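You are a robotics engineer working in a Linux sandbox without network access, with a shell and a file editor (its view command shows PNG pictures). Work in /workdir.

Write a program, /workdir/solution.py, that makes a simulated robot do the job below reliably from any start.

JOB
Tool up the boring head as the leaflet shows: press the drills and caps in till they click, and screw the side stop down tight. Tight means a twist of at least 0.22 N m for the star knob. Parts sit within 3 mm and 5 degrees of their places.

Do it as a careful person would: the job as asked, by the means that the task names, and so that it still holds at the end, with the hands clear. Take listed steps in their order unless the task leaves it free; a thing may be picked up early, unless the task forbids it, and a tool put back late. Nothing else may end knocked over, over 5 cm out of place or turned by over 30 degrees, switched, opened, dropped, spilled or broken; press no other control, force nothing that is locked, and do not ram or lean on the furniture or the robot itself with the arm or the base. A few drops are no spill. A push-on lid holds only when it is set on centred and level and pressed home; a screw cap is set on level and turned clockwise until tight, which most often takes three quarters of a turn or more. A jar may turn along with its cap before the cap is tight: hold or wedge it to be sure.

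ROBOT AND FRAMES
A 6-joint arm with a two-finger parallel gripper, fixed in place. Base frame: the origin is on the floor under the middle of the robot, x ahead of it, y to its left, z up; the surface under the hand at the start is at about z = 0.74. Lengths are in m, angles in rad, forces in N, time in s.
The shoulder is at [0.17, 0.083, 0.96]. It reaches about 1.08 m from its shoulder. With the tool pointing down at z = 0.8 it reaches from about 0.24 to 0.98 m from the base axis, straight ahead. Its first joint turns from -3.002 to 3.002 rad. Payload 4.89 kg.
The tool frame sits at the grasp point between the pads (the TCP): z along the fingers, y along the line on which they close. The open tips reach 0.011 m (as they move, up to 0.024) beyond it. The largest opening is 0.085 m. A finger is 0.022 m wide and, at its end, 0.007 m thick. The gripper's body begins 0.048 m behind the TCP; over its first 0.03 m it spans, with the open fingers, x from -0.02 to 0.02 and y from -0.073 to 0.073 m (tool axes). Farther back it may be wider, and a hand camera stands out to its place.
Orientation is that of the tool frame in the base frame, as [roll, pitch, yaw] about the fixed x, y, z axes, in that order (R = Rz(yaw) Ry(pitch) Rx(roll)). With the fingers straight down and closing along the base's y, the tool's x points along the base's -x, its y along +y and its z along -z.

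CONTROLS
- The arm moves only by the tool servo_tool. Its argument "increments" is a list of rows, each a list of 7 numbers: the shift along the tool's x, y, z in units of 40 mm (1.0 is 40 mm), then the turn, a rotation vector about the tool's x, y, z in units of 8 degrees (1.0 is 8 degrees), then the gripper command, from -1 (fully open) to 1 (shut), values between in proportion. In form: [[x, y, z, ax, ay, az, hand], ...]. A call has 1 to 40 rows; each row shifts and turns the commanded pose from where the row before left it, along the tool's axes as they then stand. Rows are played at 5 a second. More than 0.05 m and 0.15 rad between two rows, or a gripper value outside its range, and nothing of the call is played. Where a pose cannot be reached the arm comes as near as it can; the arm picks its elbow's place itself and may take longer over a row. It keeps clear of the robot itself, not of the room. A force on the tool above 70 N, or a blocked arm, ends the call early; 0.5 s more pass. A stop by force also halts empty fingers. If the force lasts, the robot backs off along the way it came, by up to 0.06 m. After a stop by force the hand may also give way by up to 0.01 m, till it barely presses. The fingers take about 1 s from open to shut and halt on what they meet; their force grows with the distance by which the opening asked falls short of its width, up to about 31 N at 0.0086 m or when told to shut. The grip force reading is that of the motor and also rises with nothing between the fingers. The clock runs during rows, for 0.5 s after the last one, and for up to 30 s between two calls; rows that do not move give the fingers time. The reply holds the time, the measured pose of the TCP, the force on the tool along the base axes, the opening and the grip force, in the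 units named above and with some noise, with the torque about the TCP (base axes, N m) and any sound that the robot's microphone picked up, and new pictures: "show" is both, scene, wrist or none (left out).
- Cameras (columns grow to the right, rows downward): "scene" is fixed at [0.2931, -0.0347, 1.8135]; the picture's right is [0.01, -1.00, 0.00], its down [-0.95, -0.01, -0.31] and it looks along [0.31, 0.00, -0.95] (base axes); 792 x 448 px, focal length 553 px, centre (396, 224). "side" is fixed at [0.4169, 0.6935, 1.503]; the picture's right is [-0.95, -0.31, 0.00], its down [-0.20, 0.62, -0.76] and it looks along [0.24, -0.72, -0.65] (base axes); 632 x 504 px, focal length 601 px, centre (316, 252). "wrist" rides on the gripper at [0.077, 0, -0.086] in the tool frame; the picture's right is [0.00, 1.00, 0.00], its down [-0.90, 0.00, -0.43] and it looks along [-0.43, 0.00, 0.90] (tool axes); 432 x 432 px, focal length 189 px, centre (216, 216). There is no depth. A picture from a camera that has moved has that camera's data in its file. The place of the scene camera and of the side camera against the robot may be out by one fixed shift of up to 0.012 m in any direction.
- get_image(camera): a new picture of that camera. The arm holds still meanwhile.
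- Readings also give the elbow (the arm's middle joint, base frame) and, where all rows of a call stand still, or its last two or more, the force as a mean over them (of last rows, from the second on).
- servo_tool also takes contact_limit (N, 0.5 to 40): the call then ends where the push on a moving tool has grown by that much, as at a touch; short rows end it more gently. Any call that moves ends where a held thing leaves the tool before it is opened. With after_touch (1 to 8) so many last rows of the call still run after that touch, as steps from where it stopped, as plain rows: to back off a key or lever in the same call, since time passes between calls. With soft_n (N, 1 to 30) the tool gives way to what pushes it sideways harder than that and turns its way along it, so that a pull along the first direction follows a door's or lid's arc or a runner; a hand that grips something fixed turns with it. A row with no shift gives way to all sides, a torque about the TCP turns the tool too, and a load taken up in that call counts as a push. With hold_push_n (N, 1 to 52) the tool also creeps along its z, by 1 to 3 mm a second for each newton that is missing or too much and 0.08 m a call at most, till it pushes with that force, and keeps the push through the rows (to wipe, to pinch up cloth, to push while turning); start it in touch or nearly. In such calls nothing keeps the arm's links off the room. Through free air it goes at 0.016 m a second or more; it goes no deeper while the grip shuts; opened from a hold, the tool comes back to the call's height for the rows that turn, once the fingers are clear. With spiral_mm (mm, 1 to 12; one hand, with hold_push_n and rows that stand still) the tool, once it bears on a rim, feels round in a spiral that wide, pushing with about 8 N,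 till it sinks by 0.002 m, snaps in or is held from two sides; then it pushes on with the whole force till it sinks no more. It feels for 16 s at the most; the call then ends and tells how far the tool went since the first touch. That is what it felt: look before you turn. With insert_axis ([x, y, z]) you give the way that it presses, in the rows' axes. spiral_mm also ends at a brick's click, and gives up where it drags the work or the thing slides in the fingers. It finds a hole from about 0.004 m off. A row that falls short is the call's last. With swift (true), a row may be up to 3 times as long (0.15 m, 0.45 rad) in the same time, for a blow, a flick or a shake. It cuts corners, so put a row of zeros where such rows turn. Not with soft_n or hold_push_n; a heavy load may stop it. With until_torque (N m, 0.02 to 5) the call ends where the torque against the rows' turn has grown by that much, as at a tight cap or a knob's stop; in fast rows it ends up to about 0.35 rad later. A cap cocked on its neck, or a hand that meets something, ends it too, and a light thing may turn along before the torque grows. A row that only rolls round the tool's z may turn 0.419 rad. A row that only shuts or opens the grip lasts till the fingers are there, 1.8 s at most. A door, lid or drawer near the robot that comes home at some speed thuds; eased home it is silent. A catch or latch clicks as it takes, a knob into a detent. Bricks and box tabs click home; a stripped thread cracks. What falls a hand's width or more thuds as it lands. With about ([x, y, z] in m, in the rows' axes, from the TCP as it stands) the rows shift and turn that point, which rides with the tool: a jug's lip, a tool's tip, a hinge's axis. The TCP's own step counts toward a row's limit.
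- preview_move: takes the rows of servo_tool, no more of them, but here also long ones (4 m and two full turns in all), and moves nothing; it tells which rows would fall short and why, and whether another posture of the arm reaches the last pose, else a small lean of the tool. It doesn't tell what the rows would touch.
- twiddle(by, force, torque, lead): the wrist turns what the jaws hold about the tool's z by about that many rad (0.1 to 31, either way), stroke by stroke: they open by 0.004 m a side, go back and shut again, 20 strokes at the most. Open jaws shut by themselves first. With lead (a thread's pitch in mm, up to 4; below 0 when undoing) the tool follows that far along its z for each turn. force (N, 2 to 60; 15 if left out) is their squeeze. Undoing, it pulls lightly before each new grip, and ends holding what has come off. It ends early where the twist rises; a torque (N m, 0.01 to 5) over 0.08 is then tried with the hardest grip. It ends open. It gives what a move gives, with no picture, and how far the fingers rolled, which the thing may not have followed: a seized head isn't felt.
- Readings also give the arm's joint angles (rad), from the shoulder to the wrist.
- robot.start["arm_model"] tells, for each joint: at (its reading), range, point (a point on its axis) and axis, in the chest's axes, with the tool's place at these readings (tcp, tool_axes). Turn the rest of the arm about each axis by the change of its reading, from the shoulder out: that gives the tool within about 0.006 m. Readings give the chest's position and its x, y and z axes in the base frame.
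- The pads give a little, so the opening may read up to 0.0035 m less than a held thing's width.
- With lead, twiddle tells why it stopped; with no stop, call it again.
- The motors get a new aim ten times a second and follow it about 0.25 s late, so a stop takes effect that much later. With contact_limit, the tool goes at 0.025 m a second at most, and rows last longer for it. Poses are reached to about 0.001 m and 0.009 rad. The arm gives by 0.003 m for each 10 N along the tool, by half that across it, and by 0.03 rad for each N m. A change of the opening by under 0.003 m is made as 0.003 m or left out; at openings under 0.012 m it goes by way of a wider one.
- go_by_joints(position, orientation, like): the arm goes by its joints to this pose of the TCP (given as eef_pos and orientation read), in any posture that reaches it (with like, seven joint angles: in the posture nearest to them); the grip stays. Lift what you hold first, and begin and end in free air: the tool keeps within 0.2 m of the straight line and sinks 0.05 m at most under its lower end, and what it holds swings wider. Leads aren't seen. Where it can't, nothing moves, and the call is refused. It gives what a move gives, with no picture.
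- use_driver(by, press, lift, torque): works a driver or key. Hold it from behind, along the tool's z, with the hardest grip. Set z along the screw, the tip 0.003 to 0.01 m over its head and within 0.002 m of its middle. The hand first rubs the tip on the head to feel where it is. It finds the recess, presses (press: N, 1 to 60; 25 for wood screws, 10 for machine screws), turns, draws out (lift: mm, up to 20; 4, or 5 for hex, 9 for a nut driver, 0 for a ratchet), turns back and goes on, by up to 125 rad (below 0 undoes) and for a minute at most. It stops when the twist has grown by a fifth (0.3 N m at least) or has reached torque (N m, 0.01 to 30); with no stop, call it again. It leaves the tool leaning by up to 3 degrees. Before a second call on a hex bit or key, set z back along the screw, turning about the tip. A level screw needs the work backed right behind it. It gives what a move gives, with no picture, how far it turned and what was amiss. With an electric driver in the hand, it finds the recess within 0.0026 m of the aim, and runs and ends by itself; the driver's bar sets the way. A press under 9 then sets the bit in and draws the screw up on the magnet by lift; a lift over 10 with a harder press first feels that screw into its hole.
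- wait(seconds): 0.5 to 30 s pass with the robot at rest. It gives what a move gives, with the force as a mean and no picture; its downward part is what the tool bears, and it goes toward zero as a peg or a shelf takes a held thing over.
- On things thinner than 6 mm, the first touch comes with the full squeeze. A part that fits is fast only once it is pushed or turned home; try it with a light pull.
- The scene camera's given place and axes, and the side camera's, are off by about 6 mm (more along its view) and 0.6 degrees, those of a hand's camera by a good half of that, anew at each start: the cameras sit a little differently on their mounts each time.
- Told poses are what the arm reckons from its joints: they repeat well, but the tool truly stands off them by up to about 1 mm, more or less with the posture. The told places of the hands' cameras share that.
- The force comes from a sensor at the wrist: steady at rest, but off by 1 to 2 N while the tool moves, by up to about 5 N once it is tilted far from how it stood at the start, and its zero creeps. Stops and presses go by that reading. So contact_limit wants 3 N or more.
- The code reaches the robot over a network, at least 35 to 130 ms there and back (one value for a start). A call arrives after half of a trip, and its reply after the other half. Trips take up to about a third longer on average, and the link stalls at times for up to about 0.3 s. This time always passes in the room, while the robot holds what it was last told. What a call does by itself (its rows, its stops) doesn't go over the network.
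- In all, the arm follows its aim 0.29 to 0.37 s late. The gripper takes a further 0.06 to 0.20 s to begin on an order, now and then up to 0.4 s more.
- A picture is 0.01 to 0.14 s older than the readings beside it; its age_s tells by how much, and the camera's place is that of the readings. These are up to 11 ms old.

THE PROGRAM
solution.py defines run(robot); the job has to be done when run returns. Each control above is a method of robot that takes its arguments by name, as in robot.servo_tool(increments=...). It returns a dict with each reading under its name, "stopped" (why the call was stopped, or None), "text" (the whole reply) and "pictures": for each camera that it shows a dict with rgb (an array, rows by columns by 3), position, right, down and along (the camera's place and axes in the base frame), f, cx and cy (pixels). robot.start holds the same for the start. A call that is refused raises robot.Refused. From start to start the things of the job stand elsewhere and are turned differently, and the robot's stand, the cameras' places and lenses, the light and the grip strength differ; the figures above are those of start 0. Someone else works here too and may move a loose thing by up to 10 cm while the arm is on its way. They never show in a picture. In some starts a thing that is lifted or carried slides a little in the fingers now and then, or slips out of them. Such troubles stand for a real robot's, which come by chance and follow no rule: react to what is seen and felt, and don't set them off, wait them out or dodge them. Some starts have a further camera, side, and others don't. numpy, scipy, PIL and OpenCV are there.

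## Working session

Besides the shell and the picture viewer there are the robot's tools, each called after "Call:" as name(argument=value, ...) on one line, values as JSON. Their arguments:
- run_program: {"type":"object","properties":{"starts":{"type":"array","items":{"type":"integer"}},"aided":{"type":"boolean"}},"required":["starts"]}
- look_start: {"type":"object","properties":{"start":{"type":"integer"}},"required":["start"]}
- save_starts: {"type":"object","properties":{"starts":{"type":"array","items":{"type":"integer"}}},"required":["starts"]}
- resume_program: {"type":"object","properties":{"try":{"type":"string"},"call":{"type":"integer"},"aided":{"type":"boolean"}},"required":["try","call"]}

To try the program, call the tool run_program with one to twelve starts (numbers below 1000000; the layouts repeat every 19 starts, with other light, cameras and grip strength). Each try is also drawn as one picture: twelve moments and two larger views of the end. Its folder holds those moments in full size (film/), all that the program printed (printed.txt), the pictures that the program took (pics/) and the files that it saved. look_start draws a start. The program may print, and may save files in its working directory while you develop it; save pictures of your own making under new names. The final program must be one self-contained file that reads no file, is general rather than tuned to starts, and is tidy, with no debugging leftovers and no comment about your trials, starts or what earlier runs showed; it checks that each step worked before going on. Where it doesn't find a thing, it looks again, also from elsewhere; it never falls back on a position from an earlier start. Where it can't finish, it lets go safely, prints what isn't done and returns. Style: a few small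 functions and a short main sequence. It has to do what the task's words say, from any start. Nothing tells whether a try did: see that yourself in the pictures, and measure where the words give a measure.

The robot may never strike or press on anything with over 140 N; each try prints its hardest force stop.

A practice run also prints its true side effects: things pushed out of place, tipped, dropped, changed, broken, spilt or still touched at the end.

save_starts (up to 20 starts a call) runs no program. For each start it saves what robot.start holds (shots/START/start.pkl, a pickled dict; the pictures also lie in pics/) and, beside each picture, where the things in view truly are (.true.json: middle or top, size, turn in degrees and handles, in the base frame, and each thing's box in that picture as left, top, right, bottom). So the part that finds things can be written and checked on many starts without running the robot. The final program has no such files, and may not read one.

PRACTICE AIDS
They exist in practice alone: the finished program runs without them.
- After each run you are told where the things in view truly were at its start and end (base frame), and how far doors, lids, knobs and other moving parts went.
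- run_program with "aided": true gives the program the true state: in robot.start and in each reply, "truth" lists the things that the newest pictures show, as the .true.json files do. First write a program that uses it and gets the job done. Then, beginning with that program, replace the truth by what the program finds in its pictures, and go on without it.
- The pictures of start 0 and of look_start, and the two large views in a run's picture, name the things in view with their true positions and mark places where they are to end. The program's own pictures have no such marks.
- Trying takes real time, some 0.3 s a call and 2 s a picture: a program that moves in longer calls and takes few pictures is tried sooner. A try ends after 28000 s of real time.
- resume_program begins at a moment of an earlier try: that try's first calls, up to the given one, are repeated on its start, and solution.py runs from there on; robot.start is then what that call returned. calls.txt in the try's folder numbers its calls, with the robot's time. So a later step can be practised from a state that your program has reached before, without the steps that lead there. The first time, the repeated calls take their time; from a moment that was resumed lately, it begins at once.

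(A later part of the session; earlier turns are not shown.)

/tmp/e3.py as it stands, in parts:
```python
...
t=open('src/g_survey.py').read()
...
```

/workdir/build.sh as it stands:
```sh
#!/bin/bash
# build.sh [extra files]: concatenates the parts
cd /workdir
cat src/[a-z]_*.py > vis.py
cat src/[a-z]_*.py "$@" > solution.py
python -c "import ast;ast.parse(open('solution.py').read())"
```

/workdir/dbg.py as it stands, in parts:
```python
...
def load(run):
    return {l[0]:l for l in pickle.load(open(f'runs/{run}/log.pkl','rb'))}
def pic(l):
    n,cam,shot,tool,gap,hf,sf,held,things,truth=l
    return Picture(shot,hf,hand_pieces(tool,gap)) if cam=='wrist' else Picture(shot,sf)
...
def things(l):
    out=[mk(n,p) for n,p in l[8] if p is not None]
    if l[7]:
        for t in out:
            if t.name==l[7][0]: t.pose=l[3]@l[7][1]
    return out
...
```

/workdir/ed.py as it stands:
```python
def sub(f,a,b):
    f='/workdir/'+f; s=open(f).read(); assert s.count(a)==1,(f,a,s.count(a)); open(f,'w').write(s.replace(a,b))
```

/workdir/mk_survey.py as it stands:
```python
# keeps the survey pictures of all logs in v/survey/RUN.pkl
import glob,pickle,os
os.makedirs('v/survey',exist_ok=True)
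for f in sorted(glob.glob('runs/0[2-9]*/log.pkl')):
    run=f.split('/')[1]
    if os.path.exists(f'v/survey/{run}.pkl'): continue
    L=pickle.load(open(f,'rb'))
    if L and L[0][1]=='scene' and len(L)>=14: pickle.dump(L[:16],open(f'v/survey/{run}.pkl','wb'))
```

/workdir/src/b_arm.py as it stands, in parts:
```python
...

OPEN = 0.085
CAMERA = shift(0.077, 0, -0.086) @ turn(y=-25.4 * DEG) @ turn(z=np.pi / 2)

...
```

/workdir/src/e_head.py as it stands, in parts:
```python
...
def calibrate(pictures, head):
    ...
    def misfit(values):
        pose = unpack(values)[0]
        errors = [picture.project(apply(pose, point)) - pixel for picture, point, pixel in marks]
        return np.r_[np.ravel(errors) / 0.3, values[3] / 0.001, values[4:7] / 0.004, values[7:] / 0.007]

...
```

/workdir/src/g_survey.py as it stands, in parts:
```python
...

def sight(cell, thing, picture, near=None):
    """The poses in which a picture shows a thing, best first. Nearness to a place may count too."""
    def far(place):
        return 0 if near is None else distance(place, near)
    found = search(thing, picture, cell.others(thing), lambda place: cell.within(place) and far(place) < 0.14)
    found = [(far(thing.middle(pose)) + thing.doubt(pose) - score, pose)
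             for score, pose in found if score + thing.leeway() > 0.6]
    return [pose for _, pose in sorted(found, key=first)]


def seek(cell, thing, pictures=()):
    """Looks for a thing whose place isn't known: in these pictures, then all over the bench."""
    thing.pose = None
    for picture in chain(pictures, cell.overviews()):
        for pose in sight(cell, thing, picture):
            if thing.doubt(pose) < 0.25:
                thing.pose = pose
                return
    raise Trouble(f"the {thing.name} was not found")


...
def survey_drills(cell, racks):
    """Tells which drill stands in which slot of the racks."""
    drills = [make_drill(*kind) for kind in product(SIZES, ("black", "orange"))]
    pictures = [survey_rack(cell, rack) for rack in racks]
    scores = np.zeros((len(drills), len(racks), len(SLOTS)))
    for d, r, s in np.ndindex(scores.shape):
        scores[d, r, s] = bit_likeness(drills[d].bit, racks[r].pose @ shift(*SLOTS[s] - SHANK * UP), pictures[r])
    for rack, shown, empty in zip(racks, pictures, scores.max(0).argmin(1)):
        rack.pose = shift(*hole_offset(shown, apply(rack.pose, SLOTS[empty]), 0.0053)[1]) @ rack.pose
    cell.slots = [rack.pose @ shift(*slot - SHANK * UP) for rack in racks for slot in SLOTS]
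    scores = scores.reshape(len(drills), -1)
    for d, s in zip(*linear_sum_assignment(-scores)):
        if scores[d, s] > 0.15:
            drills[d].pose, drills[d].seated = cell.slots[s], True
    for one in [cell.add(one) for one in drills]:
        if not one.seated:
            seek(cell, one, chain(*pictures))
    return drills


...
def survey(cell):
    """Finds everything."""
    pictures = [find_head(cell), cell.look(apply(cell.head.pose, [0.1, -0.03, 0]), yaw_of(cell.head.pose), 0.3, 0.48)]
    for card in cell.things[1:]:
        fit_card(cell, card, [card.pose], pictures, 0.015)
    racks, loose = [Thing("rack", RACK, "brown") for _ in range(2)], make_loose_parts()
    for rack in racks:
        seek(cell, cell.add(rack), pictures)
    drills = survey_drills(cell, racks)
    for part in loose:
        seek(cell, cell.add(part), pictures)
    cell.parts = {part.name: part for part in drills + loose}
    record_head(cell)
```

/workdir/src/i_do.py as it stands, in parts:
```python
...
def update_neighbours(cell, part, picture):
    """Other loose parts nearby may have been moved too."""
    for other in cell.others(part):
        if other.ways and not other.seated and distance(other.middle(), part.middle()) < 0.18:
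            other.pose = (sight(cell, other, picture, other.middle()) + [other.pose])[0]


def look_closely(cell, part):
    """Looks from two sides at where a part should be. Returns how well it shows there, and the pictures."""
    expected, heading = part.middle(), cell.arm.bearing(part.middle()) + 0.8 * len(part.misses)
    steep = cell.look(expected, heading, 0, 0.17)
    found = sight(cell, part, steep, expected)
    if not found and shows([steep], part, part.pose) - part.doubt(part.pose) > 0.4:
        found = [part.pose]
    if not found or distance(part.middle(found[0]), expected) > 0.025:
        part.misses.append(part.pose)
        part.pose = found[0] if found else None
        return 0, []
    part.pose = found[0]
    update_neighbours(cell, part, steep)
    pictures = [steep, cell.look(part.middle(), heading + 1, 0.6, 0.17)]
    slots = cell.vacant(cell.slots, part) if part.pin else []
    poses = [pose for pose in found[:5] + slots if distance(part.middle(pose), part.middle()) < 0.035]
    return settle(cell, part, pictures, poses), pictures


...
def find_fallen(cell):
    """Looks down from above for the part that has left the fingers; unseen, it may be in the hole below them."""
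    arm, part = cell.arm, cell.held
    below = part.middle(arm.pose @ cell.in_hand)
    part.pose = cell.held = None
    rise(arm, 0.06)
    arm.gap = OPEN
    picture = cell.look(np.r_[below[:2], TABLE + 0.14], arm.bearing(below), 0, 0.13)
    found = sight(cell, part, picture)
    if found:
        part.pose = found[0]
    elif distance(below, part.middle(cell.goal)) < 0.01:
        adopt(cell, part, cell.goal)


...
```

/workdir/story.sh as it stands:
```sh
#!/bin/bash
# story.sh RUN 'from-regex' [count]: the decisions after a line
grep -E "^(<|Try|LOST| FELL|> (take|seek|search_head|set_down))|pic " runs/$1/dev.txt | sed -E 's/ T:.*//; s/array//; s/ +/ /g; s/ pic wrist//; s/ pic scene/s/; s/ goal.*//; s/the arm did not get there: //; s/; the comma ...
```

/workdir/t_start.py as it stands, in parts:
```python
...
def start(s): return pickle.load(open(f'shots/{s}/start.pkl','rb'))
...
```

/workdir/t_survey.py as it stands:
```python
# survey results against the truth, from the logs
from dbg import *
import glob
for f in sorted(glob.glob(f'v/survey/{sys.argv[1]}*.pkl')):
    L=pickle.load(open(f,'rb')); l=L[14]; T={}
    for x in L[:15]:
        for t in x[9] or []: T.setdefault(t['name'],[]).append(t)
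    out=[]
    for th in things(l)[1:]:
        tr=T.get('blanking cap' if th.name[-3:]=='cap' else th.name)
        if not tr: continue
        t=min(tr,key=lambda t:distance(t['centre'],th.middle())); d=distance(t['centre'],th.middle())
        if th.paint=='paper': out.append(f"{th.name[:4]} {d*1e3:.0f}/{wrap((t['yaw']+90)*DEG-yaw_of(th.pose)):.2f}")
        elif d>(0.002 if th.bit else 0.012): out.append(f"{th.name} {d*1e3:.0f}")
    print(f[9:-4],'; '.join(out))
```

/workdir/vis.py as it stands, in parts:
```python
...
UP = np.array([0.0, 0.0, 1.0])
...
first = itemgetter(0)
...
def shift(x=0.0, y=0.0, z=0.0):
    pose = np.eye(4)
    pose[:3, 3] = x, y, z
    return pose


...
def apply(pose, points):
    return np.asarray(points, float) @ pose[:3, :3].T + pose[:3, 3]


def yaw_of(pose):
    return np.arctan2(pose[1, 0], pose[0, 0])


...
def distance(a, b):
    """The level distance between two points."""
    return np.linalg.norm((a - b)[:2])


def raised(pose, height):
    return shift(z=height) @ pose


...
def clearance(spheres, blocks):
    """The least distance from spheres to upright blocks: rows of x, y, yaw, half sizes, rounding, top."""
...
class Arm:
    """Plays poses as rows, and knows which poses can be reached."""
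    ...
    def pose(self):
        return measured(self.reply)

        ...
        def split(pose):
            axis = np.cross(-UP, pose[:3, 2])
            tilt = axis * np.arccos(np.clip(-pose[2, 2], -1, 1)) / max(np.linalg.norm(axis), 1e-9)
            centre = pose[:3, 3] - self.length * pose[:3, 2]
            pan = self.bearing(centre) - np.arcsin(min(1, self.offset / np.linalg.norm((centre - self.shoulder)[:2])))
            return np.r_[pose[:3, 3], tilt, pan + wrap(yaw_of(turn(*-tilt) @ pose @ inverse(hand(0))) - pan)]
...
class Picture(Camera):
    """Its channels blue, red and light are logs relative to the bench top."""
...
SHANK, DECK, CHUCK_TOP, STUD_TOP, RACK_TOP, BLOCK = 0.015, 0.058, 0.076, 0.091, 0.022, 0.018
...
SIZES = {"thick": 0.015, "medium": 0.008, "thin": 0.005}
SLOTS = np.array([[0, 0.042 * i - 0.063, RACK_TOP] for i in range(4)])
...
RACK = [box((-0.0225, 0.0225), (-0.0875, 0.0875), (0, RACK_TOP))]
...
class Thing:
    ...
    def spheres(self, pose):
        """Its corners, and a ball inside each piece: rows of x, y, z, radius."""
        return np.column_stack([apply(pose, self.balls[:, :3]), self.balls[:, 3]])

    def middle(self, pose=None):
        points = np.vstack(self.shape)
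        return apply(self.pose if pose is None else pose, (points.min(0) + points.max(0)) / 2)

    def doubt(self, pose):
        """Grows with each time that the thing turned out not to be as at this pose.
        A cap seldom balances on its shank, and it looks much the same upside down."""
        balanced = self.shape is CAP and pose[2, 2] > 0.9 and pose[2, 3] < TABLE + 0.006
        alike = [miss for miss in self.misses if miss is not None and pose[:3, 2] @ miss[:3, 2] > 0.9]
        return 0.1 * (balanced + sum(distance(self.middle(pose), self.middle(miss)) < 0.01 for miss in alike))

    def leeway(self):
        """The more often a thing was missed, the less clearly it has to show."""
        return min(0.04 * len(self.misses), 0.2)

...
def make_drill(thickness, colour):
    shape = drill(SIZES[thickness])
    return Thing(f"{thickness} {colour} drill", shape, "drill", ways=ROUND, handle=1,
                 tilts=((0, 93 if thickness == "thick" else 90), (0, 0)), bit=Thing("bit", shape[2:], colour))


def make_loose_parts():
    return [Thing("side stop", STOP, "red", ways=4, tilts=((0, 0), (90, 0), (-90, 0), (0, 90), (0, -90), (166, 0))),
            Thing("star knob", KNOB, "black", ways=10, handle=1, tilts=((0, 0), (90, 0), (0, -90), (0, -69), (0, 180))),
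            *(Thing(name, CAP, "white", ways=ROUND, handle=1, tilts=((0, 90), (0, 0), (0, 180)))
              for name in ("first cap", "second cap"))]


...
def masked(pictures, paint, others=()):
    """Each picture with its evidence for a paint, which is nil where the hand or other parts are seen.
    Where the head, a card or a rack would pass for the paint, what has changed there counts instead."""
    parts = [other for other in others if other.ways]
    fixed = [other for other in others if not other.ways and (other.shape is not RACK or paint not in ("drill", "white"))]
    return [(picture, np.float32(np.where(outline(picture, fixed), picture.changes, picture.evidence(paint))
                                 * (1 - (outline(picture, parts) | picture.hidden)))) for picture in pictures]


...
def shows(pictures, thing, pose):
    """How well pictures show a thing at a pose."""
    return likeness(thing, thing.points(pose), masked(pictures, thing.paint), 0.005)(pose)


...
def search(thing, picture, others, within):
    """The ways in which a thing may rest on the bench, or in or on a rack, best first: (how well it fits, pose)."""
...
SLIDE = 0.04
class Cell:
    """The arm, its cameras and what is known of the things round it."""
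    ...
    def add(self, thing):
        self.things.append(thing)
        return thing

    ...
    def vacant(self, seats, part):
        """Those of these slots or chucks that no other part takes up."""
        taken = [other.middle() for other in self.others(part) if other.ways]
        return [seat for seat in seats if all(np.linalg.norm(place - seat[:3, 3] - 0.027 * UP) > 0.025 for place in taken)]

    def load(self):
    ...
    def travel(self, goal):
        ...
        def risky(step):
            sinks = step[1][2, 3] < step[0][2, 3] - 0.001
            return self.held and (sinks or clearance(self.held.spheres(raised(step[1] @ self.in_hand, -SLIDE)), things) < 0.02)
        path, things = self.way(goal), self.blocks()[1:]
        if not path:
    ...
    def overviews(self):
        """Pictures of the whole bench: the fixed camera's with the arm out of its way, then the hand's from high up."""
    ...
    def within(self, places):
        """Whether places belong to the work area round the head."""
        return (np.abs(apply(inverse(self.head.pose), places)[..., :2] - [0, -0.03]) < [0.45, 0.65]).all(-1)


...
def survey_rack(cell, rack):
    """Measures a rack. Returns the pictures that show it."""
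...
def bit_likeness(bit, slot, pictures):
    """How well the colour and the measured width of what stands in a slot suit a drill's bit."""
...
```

```bash
cd /workdir && cat > t_drills3.py <<'EOF'
# the drill assignment on v/survey logs
from t_start import *
from dbg import pic, things
import glob, vis
class Fake:
    def __init__(s,W): s.things=[t for t in things(W[0]) if not t.ways]; s.head=s.things[0]; s.q=[pic(l) for l in W]; s.held=None; s.slots=[]
    def look(s,*a): return s.q.pop(0)
    others=Cell.others; add=Cell.add
def prep(f):
    L=pickle.load(open(f,'rb')); k=7 if f[9:12]>='032' else 6
    if [l[1] for l in L[:k+4]]!=['scene']+['wrist']*(k+3): return None
    c=Fake(L[k:k+4]); racks=[t for t in c.things if t.name=='rack']
    if len(racks)<2: return None
    return c,racks,[survey_rack(c,r) for r in racks],{t['name']:t['centre'] for l in L[:k+4] for t in l[9] or []}
def one(f):
    q=prep(f)
    if not q: return
    c,racks,P,T=q
    drills=[make_drill(*k) for k in product(SIZES,("black","orange"))]
    S=np.zeros((6,2,4)); A=S.copy()
    for d,r,s in np.ndindex(S.shape):
        slot=racks[r].pose@shift(*SLOTS[s]-SHANK*UP); S[d,r,s]=bit_likeness(drills[d].bit,slot,P[r]); A[d,r,s]=shows(P[r],drills[d].bit,slot)
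    S=S.reshape(6,8); A=A.reshape(6,8); slots=[r.pose@shift(*s) for r in racks for s in SLOTS]
    tr=[int(np.argmin([distance(s[:3,3],T[d.name]) for s in slots])) for d in drills]
    a=linear_sum_assignment(-S)[1]; empty=[k for k in range(8) if k not in tr]
    m=[S[i,tr[i]]+S[j,tr[j]]-S[i,tr[j]]-S[j,tr[i]] for i,j in ((0,2),(1,3),(2,4),(3,5))]
    return f[9:-4],list(a)==tr,S[range(6),tr],A[range(6),tr],np.array(m),S[:,empty].max(),np.array([(slots[k][:3,3]-T[d.name])[:2]@c.head.pose[:2,:2] for k,d in zip(tr,drills)])
if __name__=='__main__':
    cv2.setNumThreads(1); np.set_printoptions(precision=2,suppress=True,linewidth=200)
    with Pool(2) as p: Q=[q for q in p.map(one,sorted(glob.glob('v/survey/*.pkl'))) if q]
    print(len(Q),'bad',[q[0] for q in Q if not q[1]],'min',np.min([q[2] for q in Q],0),'med',np.median([q[2] for q in Q],0),'margins',np.min([q[4] for q in Q],0),'empty',np.sort([q[5] for q in Q])[-5:])
    E=np.vstack([q[6] for q in Q])*1e3; print('slot err',E.mean(0),E.std(0))
    for q in sorted(Q,key=lambda q:q[2].min())[:5]+sorted(Q,key=lambda q:q[4].min())[:3]: print(q[0],q[2],q[3],q[4],round(q[5],2))
EOF
OMP_NUM_THREADS=1 python t_drills3.py
```

```text
49 bad [] min [0.57 0.48 0.39 0.4  0.19 0.1 ] med [0.68 0.54 0.56 0.5  0.46 0.41] margins [0.99 1.11 0.37 0.39] empty [-0.05 -0.04 -0.03 -0.03 -0.01]
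slot err [1.36 0.02] [0.7  0.81]
032_start158 [0.63 0.51 0.59 0.46 0.29 0.1 ] [0.65 0.51 0.6  0.49 0.35 0.15] [1.11 1.15 0.45 0.39] -0.12
025_start143 [0.61 0.48 0.44 0.42 0.2  0.17] [0.63 0.49 0.47 0.46 0.33 0.23] [1.03 1.12 0.38 0.45] -0.15
024_start143 [0.6  0.48 0.42 0.45 0.19 0.18] [0.63 0.5  0.45 0.48 0.32 0.27] [0.99 1.15 0.37 0.48] -0.13
031_start146 [0.69 0.51 0.43 0.42 0.23 0.2 ] [0.71 0.52 0.46 0.46 0.35 0.29] [1.08 1.16 0.41 0.48] -0.11
025_start133 [0.65 0.49 0.5  0.45 0.21 0.29] [0.67 0.5  0.52 0.48 0.34 0.32] [1.07 1.12 0.46 0.5 ] -0.06
024_start143 [0.6  0.48 0.42 0.45 0.19 0.18] [0.63 0.5  0.45 0.48 0.32 0.27] [0.99 1.15 0.37 0.48] -0.13
025_start143 [0.61 0.48 0.44 0.42 0.2  0.17] [0.63 0.49 0.47 0.46 0.33 0.23] [1.03 1.12 0.38 0.45] -0.15
032_start158 [0.63 0.51 0.59 0.46 0.29 0.1 ] [0.65 0.51 0.6  0.49 0.35 0.15] [1.11 1.15 0.45 0.39] -0.12
```

```bash
cd /workdir && cat > /tmp/e5.py <<'EOF'
from ed import sub
sub('src/g_survey.py','''    for d, s in zip(*linear_sum_assignment(-scores)):
        if scores[d, s] > 0.15:
            drills[d].pose, drills[d].seated = cell.slots[s], True
    for one in [cell.add(one) for one in drills]:
        if not one.seated:
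            seek(cell, one, chain(*pictures))
    return drills
''','''    for one, slot in zip(drills, linear_sum_assignment(-scores.reshape(len(drills), -1))[1]):
        one.pose, one.seated = cell.slots[slot], True
    return [cell.add(one) for one in drills]
''')
sub('src/g_survey.py','''    scores = scores.reshape(len(drills), -1)
''','')
sub('src/g_survey.py','''def sight(cell, thing, picture, near=None):
    """The poses in which a picture shows a thing, best first. Nearness to a place may count too."""
    def far(place):
        return 0 if near is None else distance(place, near)
    found = search(thing, picture, cell.others(thing), lambda place: cell.within(place) and far(place) < 0.14)
    found = [(far(thing.middle(pose)) + thing.doubt(pose) - score, pose)
             for score, pose in found if score + thing.leeway() > 0.6]
''','''def sight(cell, thing, pictures, near=None):
    """The poses in which any of the pictures shows a thing, best first. Nearness to a place may count too."""
    def far(place):
        return 0 if near is None else distance(place, near)

    def possible(place):
        return cell.within(place) and distance(place, cell.arm.shoulder) < REACH and far(place) < 0.14
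    found = [(far(thing.middle(pose)) + thing.doubt(pose) - score, pose) for picture in pictures
             for score, pose in search(thing, picture, cell.others(thing), possible) if score + thing.leeway() > 0.6]
''')
sub('src/g_survey.py','''    for picture in chain(pictures, cell.overviews()):
        for pose in sight(cell, thing, picture):
''','''    for group in chain([pictures], zip(cell.overviews())):
        for pose in sight(cell, thing, group):
''')
sub('src/g_survey.py',"cell.look(apply(cell.head.pose, [0.1, -0.03, 0]), yaw_of(cell.head.pose), 0.3, 0.48)]","cell.look(apply(cell.head.pose, [0.05, 0, 0.12]), yaw_of(cell.head.pose), 0.3, 0.36)]")
sub('src/b_arm.py','OPEN = 0.085\n','OPEN, REACH = 0.085, 1.15\n')
sub('src/i_do.py','sight(cell, other, picture, other.middle())','sight(cell, other, [picture], other.middle())')
sub('src/i_do.py','sight(cell, part, steep, expected)','sight(cell, part, [steep], expected)')
sub('src/i_do.py','sight(cell, part, picture)','sight(cell, part, [picture])')
EOF
python /tmp/e5.py; grep -n "sight(" src/*; python - <<'EOF'
import pickle,numpy as np
for s in (0,9,15,240):
    st=pickle.load(open(f'/workdir/shots/{s}/start.pkl','rb')); print(np.array(st['arm_model']['point'][0])+st['chest position'])
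EOF
sed -i 's|values\[3\] / 0.001,|values[3] / 0.0002,|' src/e_head.py; ./build.sh dev.py; OMP_NUM_THREADS=1 python t_cal.py
```

```text
src/g_survey.py:55:def sight(cell, thing, pictures, near=None):
src/g_survey.py:71:        for pose in sight(cell, thing, group):
src/i_do.py:43:            other.pose = (sight(cell, other, [picture], other.middle()) + [other.pose])[0]
src/i_do.py:50:    found = sight(cell, part, [steep], expected)
src/i_do.py:229:    found = sight(cell, part, [picture])
[ 5.990e-02 -1.000e-04  9.602e-01]
[6.010e-02 1.000e-04 9.601e-01]
[6.000e-02 1.000e-04 9.601e-01]
[ 6.010e-02 -1.000e-04  9.601e-01]
49 mean [ 0.1 -0.2  0.5 -0.2  0.1 -0.3 -0.7  0.6  1.4  1. ] std [0.5 0.8 0.6 0.5 2.3 1.6 4.5 4.3 3.8 3.6] marks 63.816326530612244 res 0.155
023_start129 [ 0.3  1.1  2.4  0.3  0.3 -0.4  1.4 -3.1 -7.2 -3.7] 63 0.2
024_start142 [-0.3  1.6  1.2  0.4 -4.1 -3.  -3.3  1.4  1.8 -0.1] 65 0.1
024_start139 [ 0.8 -1.7  1.3 -0.8  1.4  2.4 -9.1 -3.5  0.9  4.8] 64 0.18
032_start158 [ 0.4 -1.8  1.4 -0.2 -2.2  0.1  3.3 -1.3 -0.3 -1.6] 60 0.21
032_start241 [-0.4 -1.5  0.1 -1.2 -1.3 -2.6 -1.5  0.7  3.3  2.7] 65 0.14
024_start134 [-0.   1.3  0.   0.5 -3.7  0.8 -1.2  5.2  1.   4.8] 65 0.21
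022_start51 [ 1.2 -0.6  1.7 -0.1  0.6 -0.5 -3.6  3.8  9.3 -3.4] 66 0.16
```

```bash
cd /workdir && sed -i 's|values\[3\] / 0.0002,|values[3] / 0.001,|' src/e_head.py; python - <<'EOF'
from ed import sub
sub('src/g_survey.py','chain([pictures], zip(cell.overviews()))','chain([pictures], ([picture] for picture in cell.overviews()))')
EOF
./build.sh dev.py; cat > t_loose.py <<'EOF'
# racks and loose parts from overview + high view (v/survey logs from 032 on)
from t_start import *
from dbg import pic, things
import glob,time
def one(f):
    L=pickle.load(open(f,'rb')); s=int(f.split('start')[1][:-4]); c=Cell.__new__(Cell); c.held=None; c.arm=Arm.__new__(Arm); c.arm.shoulder=np.array([0.06,0,0.96])
    A=things(L[14]); c.head=A[0]; P=[Picture(L[0][2],L[14][6]),pic(L[6])]; T=[t for l in L[:15] for t in l[9] or []]; out=[]; t0=time.process_time()
    c.things=A[:3]
    for k in range(2):
        t=c.add(Thing('rack',RACK,'brown')); t.pose=sight(c,t,P)[0]; out.append(round(min(distance(t.middle(),a.middle()) for a in A if a.name=='rack')*1e3))
    c.things=[t for t in A if not t.ways or t.bit]
    for t in make_loose_parts():
        F=sight(c,c.add(t),P)
        if not F: out.append('none'); continue
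        t.pose=F[0]; out.append(round(min(distance(x['centre'],t.middle()) for x in T if x['name'][-3:]==t.name[-3:])*1e3))
    return s,out,round(time.process_time()-t0)
if __name__=='__main__':
    cv2.setNumThreads(1)
    with Pool(2) as p: print(*p.map(one,sorted(glob.glob(f'v/survey/{sys.argv[1]}*.pkl'))),sep='\n')
EOF
OMP_NUM_THREADS=1 python t_loose.py 032
```

```text
(158, [3, 2, 2, 4, 3, 3], 51)
(203, [7, 0, 7, 4, 2, 3], 49)
(240, [6, 1, 10, 5, 2, 11], 46)
(241, [5, 2, 5, 4, 2, 2], 45)
(263, [1, 1, 1, 3, 2, 3], 26)
(279, [6, 6, 1, 5, 3, 3], 65)
(281, [14, 7, 8, 6, 4, 9], 56)
(295, [6, 0, 2, 9, 2, 2], 50)
```

```bash
cd /workdir && awk 'length>120 {print FILENAME":"FNR": "$0}' src/*; python -m pyflakes vis.py 2>&1 | head; python -m pycodestyle --max-line-length=120 vis.py 2>&1 | head -3; sed -n '/^def survey(/,$p' src/g_survey.py
```

```text
src/d_things.py:126:     fixed = [other for other in others if not other.ways and (other.shape is not RACK or paint not in ("drill", "white"))]
src/f_cell.py:37:         return [seat for seat in seats if all(np.linalg.norm(place - seat[:3, 3] - 0.027 * UP) > 0.025 for place in taken)]
src/f_cell.py:71:             steps = np.random.default_rng(0).uniform([-0.3, -0.3, 0.02, -0.6, -0.6], [0.3, 0.3, 0.25, 0.6, 0.6], (300, 5))
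src/f_cell.py:103:             return self.held and (sinks or clearance(self.held.spheres(raised(step[1] @ self.in_hand, -SLIDE)), things) < 0.02)
src/i_do.py:107:     if here + part.leeway() < 0.05 or best > max(here + 0.25, 0.7) and distance(part.middle(pose), part.middle()) > 0.006:
src/i_do.py:272:     """Holds the fingers straight down, just over a part. Returns the pose at which their tips are level with its top."""
python3.13: No module named pyflakes
python3.13: No module named pycodestyle
def survey(cell):
    """Finds everything."""
    pictures = [find_head(cell), cell.look(apply(cell.head.pose, [0.05, 0, 0.12]), yaw_of(cell.head.pose), 0.3, 0.36)]
    for card in cell.things[1:]:
        fit_card(cell, card, [card.pose], pictures, 0.015)
    racks, loose = [Thing("rack", RACK, "brown") for _ in range(2)], make_loose_parts()
    for rack in racks:
        seek(cell, cell.add(rack), pictures)
    drills = survey_drills(cell, racks)
    for part in loose:
        seek(cell, cell.add(part), pictures)
    cell.parts = {part.name: part for part in drills + loose}
    record_head(cell)
```

```bash
cd /workdir && cat > /tmp/e6.py <<'EOF'
from ed import sub
sub('src/d_things.py','''    parts = [other for other in others if other.ways]
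    fixed = [other for other in others if not other.ways and (other.shape is not RACK or paint not in ("drill", "white"))]
''','''    parts, pale = [other for other in others if other.ways], paint in ("drill", "white")
    fixed = [other for other in others if not (other.ways or pale and other.shape is RACK)]
''')
sub('src/f_cell.py','''        taken = [other.middle() for other in self.others(part) if other.ways]
        return [seat for seat in seats if all(np.linalg.norm(place - seat[:3, 3] - 0.027 * UP) > 0.025 for place in taken)]
''','''        taken = [other.middle() - 0.027 * UP for other in self.others(part) if other.ways]
        return [seat for seat in seats if all(np.linalg.norm(place - seat[:3, 3]) > 0.025 for place in taken)]
''')
sub('src/f_cell.py','''            steps = np.random.default_rng(0).uniform([-0.3, -0.3, 0.02, -0.6, -0.6], [0.3, 0.3, 0.25, 0.6, 0.6], (300, 5))
''','''            least, most = [-0.3, -0.3, 0.02, -0.6, -0.6], [0.3, 0.3, 0.25, 0.6, 0.6]
            steps = np.random.default_rng(0).uniform(least, most, (300, 5))
''')
sub('src/f_cell.py','''            sinks = step[1][2, 3] < step[0][2, 3] - 0.001
            return self.held and (sinks or clearance(self.held.spheres(raised(step[1] @ self.in_hand, -SLIDE)), things) < 0.02)
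''','''            start, end = step
            return self.held and (end[2, 3] < start[2, 3] - 0.001
                                  or clearance(self.held.spheres(raised(end @ self.in_hand, -SLIDE)), things) < 0.02)
''')
sub('src/i_do.py','''    if here + part.leeway() < 0.05 or best > max(here + 0.25, 0.7) and distance(part.middle(pose), part.middle()) > 0.006:
''','''    elsewhere = best > max(here + 0.25, 0.7) and distance(part.middle(pose), part.middle()) > 0.006
    if elsewhere or here + part.leeway() < 0.05:
''')
sub('src/i_do.py','''    """Holds the fingers straight down, just over a part. Returns the pose at which their tips are level with its top."""''','''    """Holds the fingers straight down, just over a part. Returns the pose with their tips level with its top."""''')
EOF
python /tmp/e6.py; ./build.sh dev.py; awk 'length>120' vis.py; python - <<'EOF'
# unused names
import ast,re
src=open('/workdir/vis.py').read(); t=ast.parse(src)
names=[n.name for n in ast.walk(t) if isinstance(n,(ast.FunctionDef,ast.ClassDef))]+[a.asname or a.name for n in ast.walk(t) if isinstance(n,(ast.Import,ast.ImportFrom)) for a in n.names]+[n.id for n in ast.walk(t) if isinstance(n,ast.Name) and isinstance(n.ctx,ast.Store)]+[n.attr for n in ast.walk(t) if isinstance(n,ast.Attribute) and isinstance(n.ctx,ast.Store)]
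print([n for n in set(names) if len(re.findall(r'\b'+n+r'\b',src))<2])
EOF
```

```text
['run']
```

Call:
run_program(starts=[158,281,279,203,162,163,164,165,166,167,168,169], aided=true)

```text
start 158: the program ran to its end; ended at 989 s after 315 calls; force stops 0; side effects: none; picture: runs/033_start158/film.png
truly, at the start (base frame, m): side stop middle [0.72, 0.139, 0.754], turned -138.0 degrees; thick black drill middle [0.85, 0.294, 0.786], turned -90.0 degrees; medium orange drill middle [0.85, -0.252, 0.786], turned -90.0 degrees; blanking cap middle [0.948, 0.09, 0.75], turned -107.0 degrees; thin orange drill middle [0.85, 0.252, 0.786], turned -90.0 degrees; thin black drill middle [0.85, -0.336, 0.786], turned -90.0 degrees; blanking cap middle [0.689, -0.016, 0.75], turned -178.0 degrees; medium black drill middle [0.85, 0.378, 0.786], turned -90.0 degrees; thick orange drill middle [0.85, -0.294, 0.786], turned -90.0 degrees; star knob middle [0.772, 0.04, 0.756], turned 8.0 degrees
truly, at the end (base frame, m): side stop middle [0.825, -0.139, 0.812], turned -90.0 degrees; thick black drill middle [0.825, 0.14, 0.84], turned -91.0 degrees; medium orange drill middle [0.825, 0.108, 0.84], turned -102.0 degrees; blanking cap middle [0.825, -0.02, 0.817], turned 93.0 degrees; thin orange drill middle [0.825, 0.044, 0.84], turned -93.0 degrees; thin black drill middle [0.825, 0.012, 0.84], turned -165.0 degrees; blanking cap middle [0.825, 0.076, 0.817], turned 41.0 degrees; medium black drill middle [0.825, -0.052, 0.84], turned -62.0 degrees; thick orange drill middle [0.825, -0.084, 0.84], turned -165.0 degrees; star knob middle [0.826, -0.145, 0.832], turned 129.0 degrees; leaflet middle [1.009, -0.174, 0.873], turned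 -97.0 degrees
Try 1: the held thing left the tool.
Try 1: the held thing left the tool.
The head is tooled up.

start 281: the program ran to its end; ended at 857 s after 276 calls; force stops 0; side effects: none; picture: runs/033_start281/film.png
truly, at the start (base frame, m): side stop middle [0.419, 0.804, 0.754], turned -4.0 degrees; thick black drill middle [0.429, 0.632, 0.786], turned -45.0 degrees; medium orange drill middle [0.815, 0.246, 0.786], turned -45.0 degrees; blanking cap middle [0.562, 0.641, 0.75], turned 43.0 degrees; thin orange drill middle [0.458, 0.602, 0.786], turned -45.0 degrees; thin black drill middle [0.874, 0.187, 0.786], turned -45.0 degrees; blanking cap middle [0.628, 0.263, 0.75], turned 12.0 degrees; medium black drill middle [0.369, 0.692, 0.786], turned -45.0 degrees; thick orange drill middle [0.844, 0.216, 0.786], turned -45.0 degrees; star knob middle [0.584, 0.354, 0.756], turned 96.0 degrees
truly, at the end (base frame, m): side stop middle [0.717, 0.309, 0.812], turned -45.0 degrees; thick black drill middle [0.52, 0.506, 0.84], turned -46.0 degrees; medium orange drill middle [0.542, 0.483, 0.84], turned 30.0 degrees; blanking cap middle [0.565, 0.46, 0.817], turned -62.0 degrees; thin orange drill middle [0.588, 0.438, 0.84], turned -44.0 degrees; thin black drill middle [0.61, 0.415, 0.84], turned 15.0 degrees; blanking cap middle [0.633, 0.392, 0.817], turned -58.0 degrees; medium black drill middle [0.655, 0.37, 0.84], turned -19.0 degrees; thick orange drill middle [0.678, 0.347, 0.84], turned -45.0 degrees; star knob middle [0.722, 0.302, 0.832], turned -19.0 degrees; leaflet middle [0.887, 0.389, 0.873], turned -48.0 degrees
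Try 1: the held thing left the tool.
The head is tooled up.

start 279: the program ran to its end; ended at 861 s after 283 calls; force stops 0; side effects: none; picture: runs/033_start279/film.png
truly, at the start (base frame, m): side stop middle [0.584, 0.459, 0.754], turned -117.0 degrees; thick black drill middle [0.8, 0.394, 0.786], turned -90.0 degrees; medium orange drill middle [0.8, -0.152, 0.786], turned -90.0 degrees; blanking cap middle [0.874, 0.137, 0.75], turned 13.0 degrees; thin orange drill middle [0.8, 0.352, 0.786], turned -90.0 degrees; thin black drill middle [0.8, -0.236, 0.786], turned -90.0 degrees; blanking cap middle [0.865, 0.051, 0.75], turned -121.0 degrees; medium black drill middle [0.8, 0.478, 0.786], turned -90.0 degrees; thick orange drill middle [0.8, -0.194, 0.786], turned -90.0 degrees; star knob middle [0.717, 0.018, 0.756], turned 167.0 degrees
truly, at the end (base frame, m): side stop middle [0.775, -0.039, 0.812], turned -90.0 degrees; thick black drill middle [0.775, 0.24, 0.84], turned -90.0 degrees; medium orange drill middle [0.775, 0.208, 0.84], turned 1.0 degrees; blanking cap middle [0.775, 0.176, 0.817], turned -102.0 degrees; thin orange drill middle [0.775, 0.144, 0.84], turned -89.0 degrees; thin black drill middle [0.775, 0.112, 0.84], turned 1.0 degrees; blanking cap middle [0.775, 0.08, 0.817], turned -34.0 degrees; medium black drill middle [0.775, 0.048, 0.84], turned -44.0 degrees; thick orange drill middle [0.775, 0.016, 0.84], turned -90.0 degrees; star knob middle [0.776, -0.046, 0.832], turned 80.0 degrees; leaflet middle [1.034, -0.05, 0.873], turned -85.0 degrees
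The head is tooled up.

start 203: the program ran to its end; ended at 1566 s after 522 calls; force stops 0; side effects: none; picture: runs/033_start203/film.png
truly, at the start (base frame, m): side stop middle [0.584, 0.459, 0.754], turned -117.0 degrees; thick black drill middle [0.8, 0.394, 0.786], turned -90.0 degrees; medium orange drill middle [0.8, -0.152, 0.786], turned -90.0 degrees; blanking cap middle [0.874, 0.137, 0.75], turned 13.0 degrees; thin orange drill middle [0.8, 0.352, 0.786], turned -90.0 degrees; thin black drill middle [0.8, -0.236, 0.786], turned -90.0 degrees; blanking cap middle [0.865, 0.051, 0.75], turned -121.0 degrees; medium black drill middle [0.8, 0.478, 0.786], turned -90.0 degrees; thick orange drill middle [0.8, -0.194, 0.786], turned -90.0 degrees; star knob middle [0.717, 0.018, 0.756], turned 167.0 degrees
truly, at the end (base frame, m): side stop middle [0.775, -0.039, 0.812], turned -90.0 degrees; thick black drill middle [0.775, 0.24, 0.84], turned 135.0 degrees; medium orange drill middle [0.775, 0.208, 0.84], turned -15.0 degrees; blanking cap middle [0.775, 0.08, 0.817], turned 97.0 degrees; thin orange drill middle [0.775, 0.144, 0.84], turned 149.0 degrees; thin black drill middle [0.775, 0.112, 0.84], turned -15.0 degrees; blanking cap middle [0.775, 0.176, 0.817], turned 9.0 degrees; medium black drill middle [0.775, 0.048, 0.84], turned 134.0 degrees; thick orange drill middle [0.775, 0.016, 0.84], turned -89.0 degrees; star knob middle [0.776, -0.046, 0.832], turned 81.0 degrees; leaflet middle [1.034, -0.05, 0.873], turned -85.0 degrees
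Try 1: the second cap is not where it was.
Try 2: the second cap could not be made out.
Try 3: the second cap could not be made out.
Try 4: the second cap could not be made out.
Try 5: the second cap could not be made out.
The head is tooled up.

start 162: the program ran to its end; ended at 950 s after 327 calls; force stops 0; side effects: none; picture: runs/033_start162/film.png
truly, at the start (base frame, m): side stop middle [0.801, 0.415, 0.754], turned -15.0 degrees; thick black drill middle [0.8, 0.244, 0.786], turned -90.0 degrees; medium orange drill middle [0.8, -0.302, 0.786], turned -90.0 degrees; blanking cap middle [0.878, -0.066, 0.75], turned -153.0 degrees; thin orange drill middle [0.8, 0.202, 0.786], turned -90.0 degrees; thin black drill middle [0.8, -0.386, 0.786], turned -90.0 degrees; blanking cap middle [0.604, -0.148, 0.75], turned 138.0 degrees; medium black drill middle [0.8, 0.328, 0.786], turned -90.0 degrees; thick orange drill middle [0.8, -0.344, 0.786], turned -90.0 degrees; star knob middle [0.824, -0.533, 0.756], turned -20.0 degrees
truly, at the end (base frame, m): side stop middle [0.775, -0.189, 0.812], turned -90.0 degrees; thick black drill middle [0.775, 0.09, 0.84], turned -99.0 degrees; medium orange drill middle [0.775, 0.058, 0.84], turned -27.0 degrees; blanking cap middle [0.775, 0.026, 0.817], turned -135.0 degrees; thin orange drill middle [0.775, -0.006, 0.84], turned -89.0 degrees; thin black drill middle [0.775, -0.038, 0.84], turned 101.0 degrees; blanking cap middle [0.775, -0.07, 0.817], turned -87.0 degrees; medium black drill middle [0.775, -0.102, 0.84], turned -25.0 degrees; thick orange drill middle [0.775, -0.134, 0.84], turned -92.0 degrees; star knob middle [0.775, -0.197, 0.832], turned 8.0 degrees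; leaflet middle [1.046, -0.268, 0.873], turned -98.0 degrees
Try 1: the thick black drill has slipped.
Try 1: the held thing left the tool.
Try 1: the held thing left the tool.
Try 1: the held thing left the tool.
Try 1: the held thing left the tool.
The head is tooled up.

start 163: the program ran to its end; ended at 795 s after 254 calls; force stops 0; side effects: none; picture: runs/033_start163/film.png
truly, at the start (base frame, m): side stop middle [0.562, 0.024, 0.754], turned -7.0 degrees; thick black drill middle [0.8, 0.294, 0.786], turned -90.0 degrees; medium orange drill middle [0.8, -0.252, 0.786], turned -90.0 degrees; blanking cap middle [0.9, 0.42, 0.75], turned 152.0 degrees; thin orange drill middle [0.8, 0.252, 0.786], turned -90.0 degrees; thin black drill middle [0.8, -0.336, 0.786], turned -90.0 degrees; blanking cap middle [0.83, -0.208, 0.75], turned 82.0 degrees; medium black drill middle [0.8, 0.378, 0.786], turned -90.0 degrees; thick orange drill middle [0.8, -0.294, 0.786], turned -90.0 degrees; star knob middle [0.894, -0.245, 0.756], turned 87.0 degrees
truly, at the end (base frame, m): side stop middle [0.775, -0.139, 0.812], turned -90.0 degrees; thick black drill middle [0.775, 0.14, 0.84], turned -90.0 degrees; medium orange drill middle [0.775, 0.108, 0.84], turned -180.0 degrees; blanking cap middle [0.775, 0.076, 0.817], turned -148.0 degrees; thin orange drill middle [0.775, 0.044, 0.84], turned -89.0 degrees; thin black drill middle [0.775, 0.012, 0.84], turned -164.0 degrees; blanking cap middle [0.775, -0.02, 0.817], turned -87.0 degrees; medium black drill middle [0.775, -0.052, 0.84], turned -45.0 degrees; thick orange drill middle [0.775, -0.084, 0.84], turned -165.0 degrees; star knob middle [0.775, -0.147, 0.832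], turned -15.0 degrees; leaflet middle [1.048, -0.154, 0.873], turned -94.0 degrees
The head is tooled up.

start 164: the program ran to its end; ended at 857 s after 258 calls; force stops 0; side effects: none; picture: runs/033_start164/film.png
truly, at the start (base frame, m): side stop middle [0.614, 0.448, 0.754], turned 95.0 degrees; thick black drill middle [0.85, 0.394, 0.786], turned -90.0 degrees; medium orange drill middle [0.85, -0.152, 0.786], turned -90.0 degrees; blanking cap middle [0.935, 0.38, 0.75], turned 42.0 degrees; thin orange drill middle [0.85, 0.352, 0.786], turned -90.0 degrees; thin black drill middle [0.85, -0.236, 0.786], turned -90.0 degrees; blanking cap middle [0.741, 0.021, 0.75], turned 127.0 degrees; medium black drill middle [0.85, 0.478, 0.786], turned -90.0 degrees; thick orange drill middle [0.85, -0.194, 0.786], turned -90.0 degrees; star knob middle [0.716, 0.125, 0.756], turned 172.0 degrees
truly, at the end (base frame, m): side stop middle [0.825, -0.039, 0.812], turned -90.0 degrees; thick black drill middle [0.825, 0.24, 0.84], turned 134.0 degrees; medium orange drill middle [0.825, 0.208, 0.84], turned -166.0 degrees; blanking cap middle [0.825, 0.08, 0.817], turned 59.0 degrees; thin orange drill middle [0.825, 0.144, 0.84], turned 165.0 degrees; thin black drill middle [0.825, 0.112, 0.84], turned 179.0 degrees; blanking cap middle [0.825, 0.176, 0.817], turned 62.0 degrees; medium black drill middle [0.825, 0.048, 0.84], turned 133.0 degrees; thick orange drill middle [0.825, 0.016, 0.84], turned -150.0 degrees; star knob middle [0.826, -0.045, 0.832], turned 152.0 degrees; leaflet middle [1.018, -0.18, 0.873], turned -96.0 degrees
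The head is tooled up.

start 165: the program ran to its end; ended at 844 s after 278 calls; force stops 0; side effects: none; picture: runs/033_start165/film.png
truly, at the start (base frame, m): side stop middle [0.584, 0.459, 0.754], turned -117.0 degrees; thick black drill middle [0.8, 0.394, 0.786], turned -90.0 degrees; medium orange drill middle [0.8, -0.152, 0.786], turned -90.0 degrees; blanking cap middle [0.874, 0.137, 0.75], turned 13.0 degrees; thin orange drill middle [0.8, 0.352, 0.786], turned -90.0 degrees; thin black drill middle [0.8, -0.236, 0.786], turned -90.0 degrees; blanking cap middle [0.865, 0.051, 0.75], turned -121.0 degrees; medium black drill middle [0.8, 0.478, 0.786], turned -90.0 degrees; thick orange drill middle [0.8, -0.194, 0.786], turned -90.0 degrees; star knob middle [0.717, 0.018, 0.756], turned 167.0 degrees
truly, at the end (base frame, m): side stop middle [0.775, -0.039, 0.812], turned -90.0 degrees; thick black drill middle [0.775, 0.24, 0.84], turned -91.0 degrees; medium orange drill middle [0.775, 0.208, 0.84], turned 0.0 degrees; blanking cap middle [0.775, 0.08, 0.817], turned 171.0 degrees; thin orange drill middle [0.775, 0.144, 0.84], turned -90.0 degrees; thin black drill middle [0.775, 0.112, 0.84], turned -15.0 degrees; blanking cap middle [0.775, 0.176, 0.817], turned 166.0 degrees; medium black drill middle [0.775, 0.048, 0.84], turned -90.0 degrees; thick orange drill middle [0.775, 0.016, 0.84], turned -89.0 degrees; star knob middle [0.775, -0.045, 0.832], turned 157.0 degrees; leaflet middle [1.034, -0.05, 0.873], turned -85.0 degrees
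The head is tooled up.

start 166: the program ran to its end; ended at 781 s after 238 calls; force stops 0; side effects: none; picture: runs/033_start166/film.png
truly, at the start (base frame, m): side stop middle [0.834, 0.134, 0.754], turned 170.0 degrees; thick black drill middle [0.75, 0.394, 0.786], turned -90.0 degrees; medium orange drill middle [0.75, -0.152, 0.786], turned -90.0 degrees; blanking cap middle [0.856, 0.364, 0.75], turned -39.0 degrees; thin orange drill middle [0.75, 0.352, 0.786], turned -90.0 degrees; thin black drill middle [0.75, -0.236, 0.786], turned -90.0 degrees; blanking cap middle [0.826, -0.187, 0.75], turned -14.0 degrees; medium black drill middle [0.75, 0.478, 0.786], turned -90.0 degrees; thick orange drill middle [0.75, -0.194, 0.786], turned -90.0 degrees; star knob middle [0.669, 0.142, 0.756], turned 47.0 degrees
truly, at the end (base frame, m): side stop middle [0.725, -0.039, 0.812], turned -89.0 degrees; thick black drill middle [0.725, 0.24, 0.84], turned 137.0 degrees; medium orange drill middle [0.725, 0.208, 0.84], turned -166.0 degrees; blanking cap middle [0.725, 0.176, 0.817], turned -4.0 degrees; thin orange drill middle [0.725, 0.144, 0.84], turned 149.0 degrees; thin black drill middle [0.725, 0.112, 0.84], turned 179.0 degrees; blanking cap middle [0.725, 0.08, 0.817], turned -55.0 degrees; medium black drill middle [0.725, 0.048, 0.84], turned 134.0 degrees; thick orange drill middle [0.725, 0.016, 0.84], turned -150.0 degrees; star knob middle [0.726, -0.046, 0.832], turned 81.0 degrees; leaflet middle [1.017, -0.048, 0.873], turned -90.0 degrees
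The head is tooled up.

start 167: the program ran to its end; ended at 744 s after 244 calls; force stops 0; side effects: none; picture: runs/033_start167/film.png
truly, at the start (base frame, m): side stop middle [0.419, 0.804, 0.754], turned -4.0 degrees; thick black drill middle [0.429, 0.632, 0.786], turned -45.0 degrees; medium orange drill middle [0.815, 0.246, 0.786], turned -45.0 degrees; blanking cap middle [0.562, 0.641, 0.75], turned 43.0 degrees; thin orange drill middle [0.458, 0.602, 0.786], turned -45.0 degrees; thin black drill middle [0.874, 0.187, 0.786], turned -45.0 degrees; blanking cap middle [0.628, 0.263, 0.75], turned 12.0 degrees; medium black drill middle [0.369, 0.692, 0.786], turned -45.0 degrees; thick orange drill middle [0.844, 0.216, 0.786], turned -45.0 degrees; star knob middle [0.584, 0.354, 0.756], turned 96.0 degrees
truly, at the end (base frame, m): side stop middle [0.717, 0.308, 0.812], turned -45.0 degrees; thick black drill middle [0.52, 0.506, 0.84], turned -46.0 degrees; medium orange drill middle [0.542, 0.483, 0.84], turned 46.0 degrees; blanking cap middle [0.565, 0.46, 0.817], turned -17.0 degrees; thin orange drill middle [0.588, 0.438, 0.84], turned -45.0 degrees; thin black drill middle [0.61, 0.415, 0.84], turned 46.0 degrees; blanking cap middle [0.633, 0.392, 0.817], turned -22.0 degrees; medium black drill middle [0.655, 0.37, 0.84], turned 0.0 degrees; thick orange drill middle [0.678, 0.347, 0.84], turned -45.0 degrees; star knob middle [0.722, 0.305, 0.832], turned -161.0 degrees; leaflet middle [0.887, 0.389, 0.873], turned -48.0 degrees
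The head is tooled up.

start 168: the program ran to its end; ended at 1016 s after 344 calls; force stops 0; side effects: none; picture: runs/033_start168/film.png
truly, at the start (base frame, m): side stop middle [0.72, 0.3, 0.754], turned 149.0 degrees; thick black drill middle [0.9, 0.344, 0.786], turned -90.0 degrees; medium orange drill middle [0.9, -0.202, 0.786], turned -90.0 degrees; blanking cap middle [0.97, 0.085, 0.75], turned -123.0 degrees; thin orange drill middle [0.9, 0.302, 0.786], turned -90.0 degrees; thin black drill middle [0.9, -0.286, 0.786], turned -90.0 degrees; blanking cap middle [0.978, 0.004, 0.75], turned -155.0 degrees; medium black drill middle [0.9, 0.428, 0.786], turned -90.0 degrees; thick orange drill middle [0.9, -0.244, 0.786], turned -90.0 degrees; star knob middle [0.65, -0.134, 0.756], turned 113.0 degrees
truly, at the end (base frame, m): side stop middle [0.875, -0.089, 0.812], turned -90.0 degrees; thick black drill middle [0.875, 0.19, 0.84], turned 121.0 degrees; medium orange drill middle [0.875, 0.158, 0.84], turned -15.0 degrees; blanking cap middle [0.875, 0.126, 0.817], turned -102.0 degrees; thin orange drill middle [0.875, 0.094, 0.84], turned -109.0 degrees; thin black drill middle [0.875, 0.062, 0.84], turned -47.0 degrees; blanking cap middle [0.875, 0.03, 0.817], turned -94.0 degrees; medium black drill middle [0.875, -0.002, 0.84], turned 152.0 degrees; thick orange drill middle [0.875, -0.034, 0.84], turned 178.0 degrees; star knob middle [0.876, -0.096, 0.832], turned 82.0 degrees; leaflet middle [1.154, -0.146, 0.873], turned -103.0 degrees
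Try 1: the held thing left the tool.
Try 1: the thin orange drill has slipped.
Try 1: the held thing left the tool.
The head is tooled up.

start 169: the program ran to its end; ended at 812 s after 265 calls; force stops 0; side effects: none; picture: runs/033_start169/film.png
truly, at the start (base frame, m): side stop middle [0.739, 0.398, 0.754], turned 125.0 degrees; thick black drill middle [0.9, 0.344, 0.786], turned -90.0 degrees; medium orange drill middle [0.9, -0.202, 0.786], turned -90.0 degrees; blanking cap middle [0.967, 0.245, 0.75], turned -169.0 degrees; thin orange drill middle [0.9, 0.302, 0.786], turned -90.0 degrees; thin black drill middle [0.9, -0.286, 0.786], turned -90.0 degrees; blanking cap middle [0.77, -0.249, 0.75], turned -98.0 degrees; medium black drill middle [0.9, 0.428, 0.786], turned -90.0 degrees; thick orange drill middle [0.9, -0.244, 0.786], turned -90.0 degrees; star knob middle [0.97, -0.352, 0.756], turned -56.0 degrees
truly, at the end (base frame, m): side stop middle [0.875, -0.089, 0.812], turned -90.0 degrees; thick black drill middle [0.875, 0.19, 0.84], turned -91.0 degrees; medium orange drill middle [0.875, 0.158, 0.84], turned -165.0 degrees; blanking cap middle [0.875, 0.126, 0.817], turned 138.0 degrees; thin orange drill middle [0.875, 0.094, 0.84], turned -90.0 degrees; thin black drill middle [0.875, 0.062, 0.84], turned 180.0 degrees; blanking cap middle [0.875, 0.03, 0.817], turned 60.0 degrees; medium black drill middle [0.875, -0.002, 0.84], turned -31.0 degrees; thick orange drill middle [0.875, -0.034, 0.84], turned -150.0 degrees; star knob middle [0.876, -0.095, 0.832], turned 153.0 degrees; leaflet middle [1.16, -0.147, 0.873], turned -94.0 degrees
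The head is tooled up.
```

```bash
cd /workdir; python mk_survey.py; OMP_NUM_THREADS=1 python t_survey.py 033 | cut -c1-150; ./story.sh 033_start203 'take second cap' 130 | sed 's/search_head second cap/SH/g; s/seek second cap/SEEK/g' | cut -c1-3000; ls -la runs/033_start203/log.pkl
```

```text
033_start158 leaf 3/0.01; set- 0/-0.02; thick black drill 3; thick orange drill 3; medium black drill 3; medium orange drill 3; thin black drill 3; th
033_start162 leaf 2/0.01; set- 3/-0.02
033_start163 leaf 2/0.02; set- 4/-0.00
033_start164 leaf 1/0.01; set- 2/-0.02
033_start165 leaf 1/0.01; set- 23/-0.01
033_start166 leaf 8/0.05; set- 8/-0.08
033_start167 leaf 4/-0.00; set- 10/-0.09
033_start168 leaf 4/-0.01; set- 3/-0.01; thick orange drill 2; medium orange drill 2; thin black drill 2
033_start169 leaf 6/0.04; set- 3/-0.01
033_start203 leaf 4/0.03; set- 6/-0.01
033_start279 leaf 1/0.00; set- 3/-0.02; thin orange drill 2
033_start281 leaf 42/-0.11; set- 2/-0.02
> take second cap| 181|< still_there 0.0 (([0.8745, 0.1363, 0.75 ]), 90)|Try 1: the second cap is not where it was.| 184|> SH| 186| 188| 190| 192|< search_head 0.0 None|> SEEK| 194s|< seek (([ 0.349 , -0.0196, 0.75 ]), 90)| 196|> SH| 198| 200| 202| 204|< search_head 0.0 None|> SEEK| 206s|< seek (([ 0.3486, -0.0189, 0.75 ]), 90)| 208|> SH| 210| 212| 214| 216|< search_head 0.0 None|> SEEK| 218s|< seek (([ 0.3492, -0.02 , 0.75 ]), 90)| 220|> SH| 222| 224| 226| 228|< search_head 0.0 None|> SEEK| 230s|< seek (([ 0.3429, -0.0234, 0.756 ]), 180)| 232|> SH| 234| 236| 238| 240|< search_head 0.0 None|> SEEK| 242s|< seek (([ 0.3422, -0.0247, 0.756 ]), 180)|< locate X|Try 2: the second cap could not be made out.| 245|> SH| 247| 249| 251| 253|< search_head 0.0 None|> SEEK| 255s|< seek (([ 0.3397, -0.0102, 0.756 ]), 0)| 257|> SH| 259|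 261| 263| 265|< search_head 0.0 None|> SEEK| 267s|< seek (([0.3702, 0.0316, 0.75 ]), 90)| 269|> SH| 271| 273| 275| 277|< search_head 0.0 None|> SEEK| 279s|< seek (([ 0.3398, -0.0103, 0.756 ]), 0)| 281|> SH| 283| 285| 287| 289|< search_head 0.0 None|> SEEK| 291s| 293s| 295|< seek (([0.3778, 0.6342, 0.75 ]), 90)| 297|< locate X|Try 3: the second cap could not be made out.| 300| 302| 304|< settle 0.2979 (([0.3756, 0.6227, 0.756 ]), 180)| 306| 308| 310|> SH| 312| 314| 316| 318|< search_head 0.0 None|> SEEK| 320s|< seek (([0.337 , 0.0175, 0.75 ]), 90)|< locate X|Try 4: the second cap could not be made out.| 323|> SH| 325| 327| 329| 331|< search_head 0.0 None|> SEEK| 333s| 335s| 337|
-rw-r--r-- 1 agent agent 102256530 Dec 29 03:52 runs/033_start203/log.pkl
```

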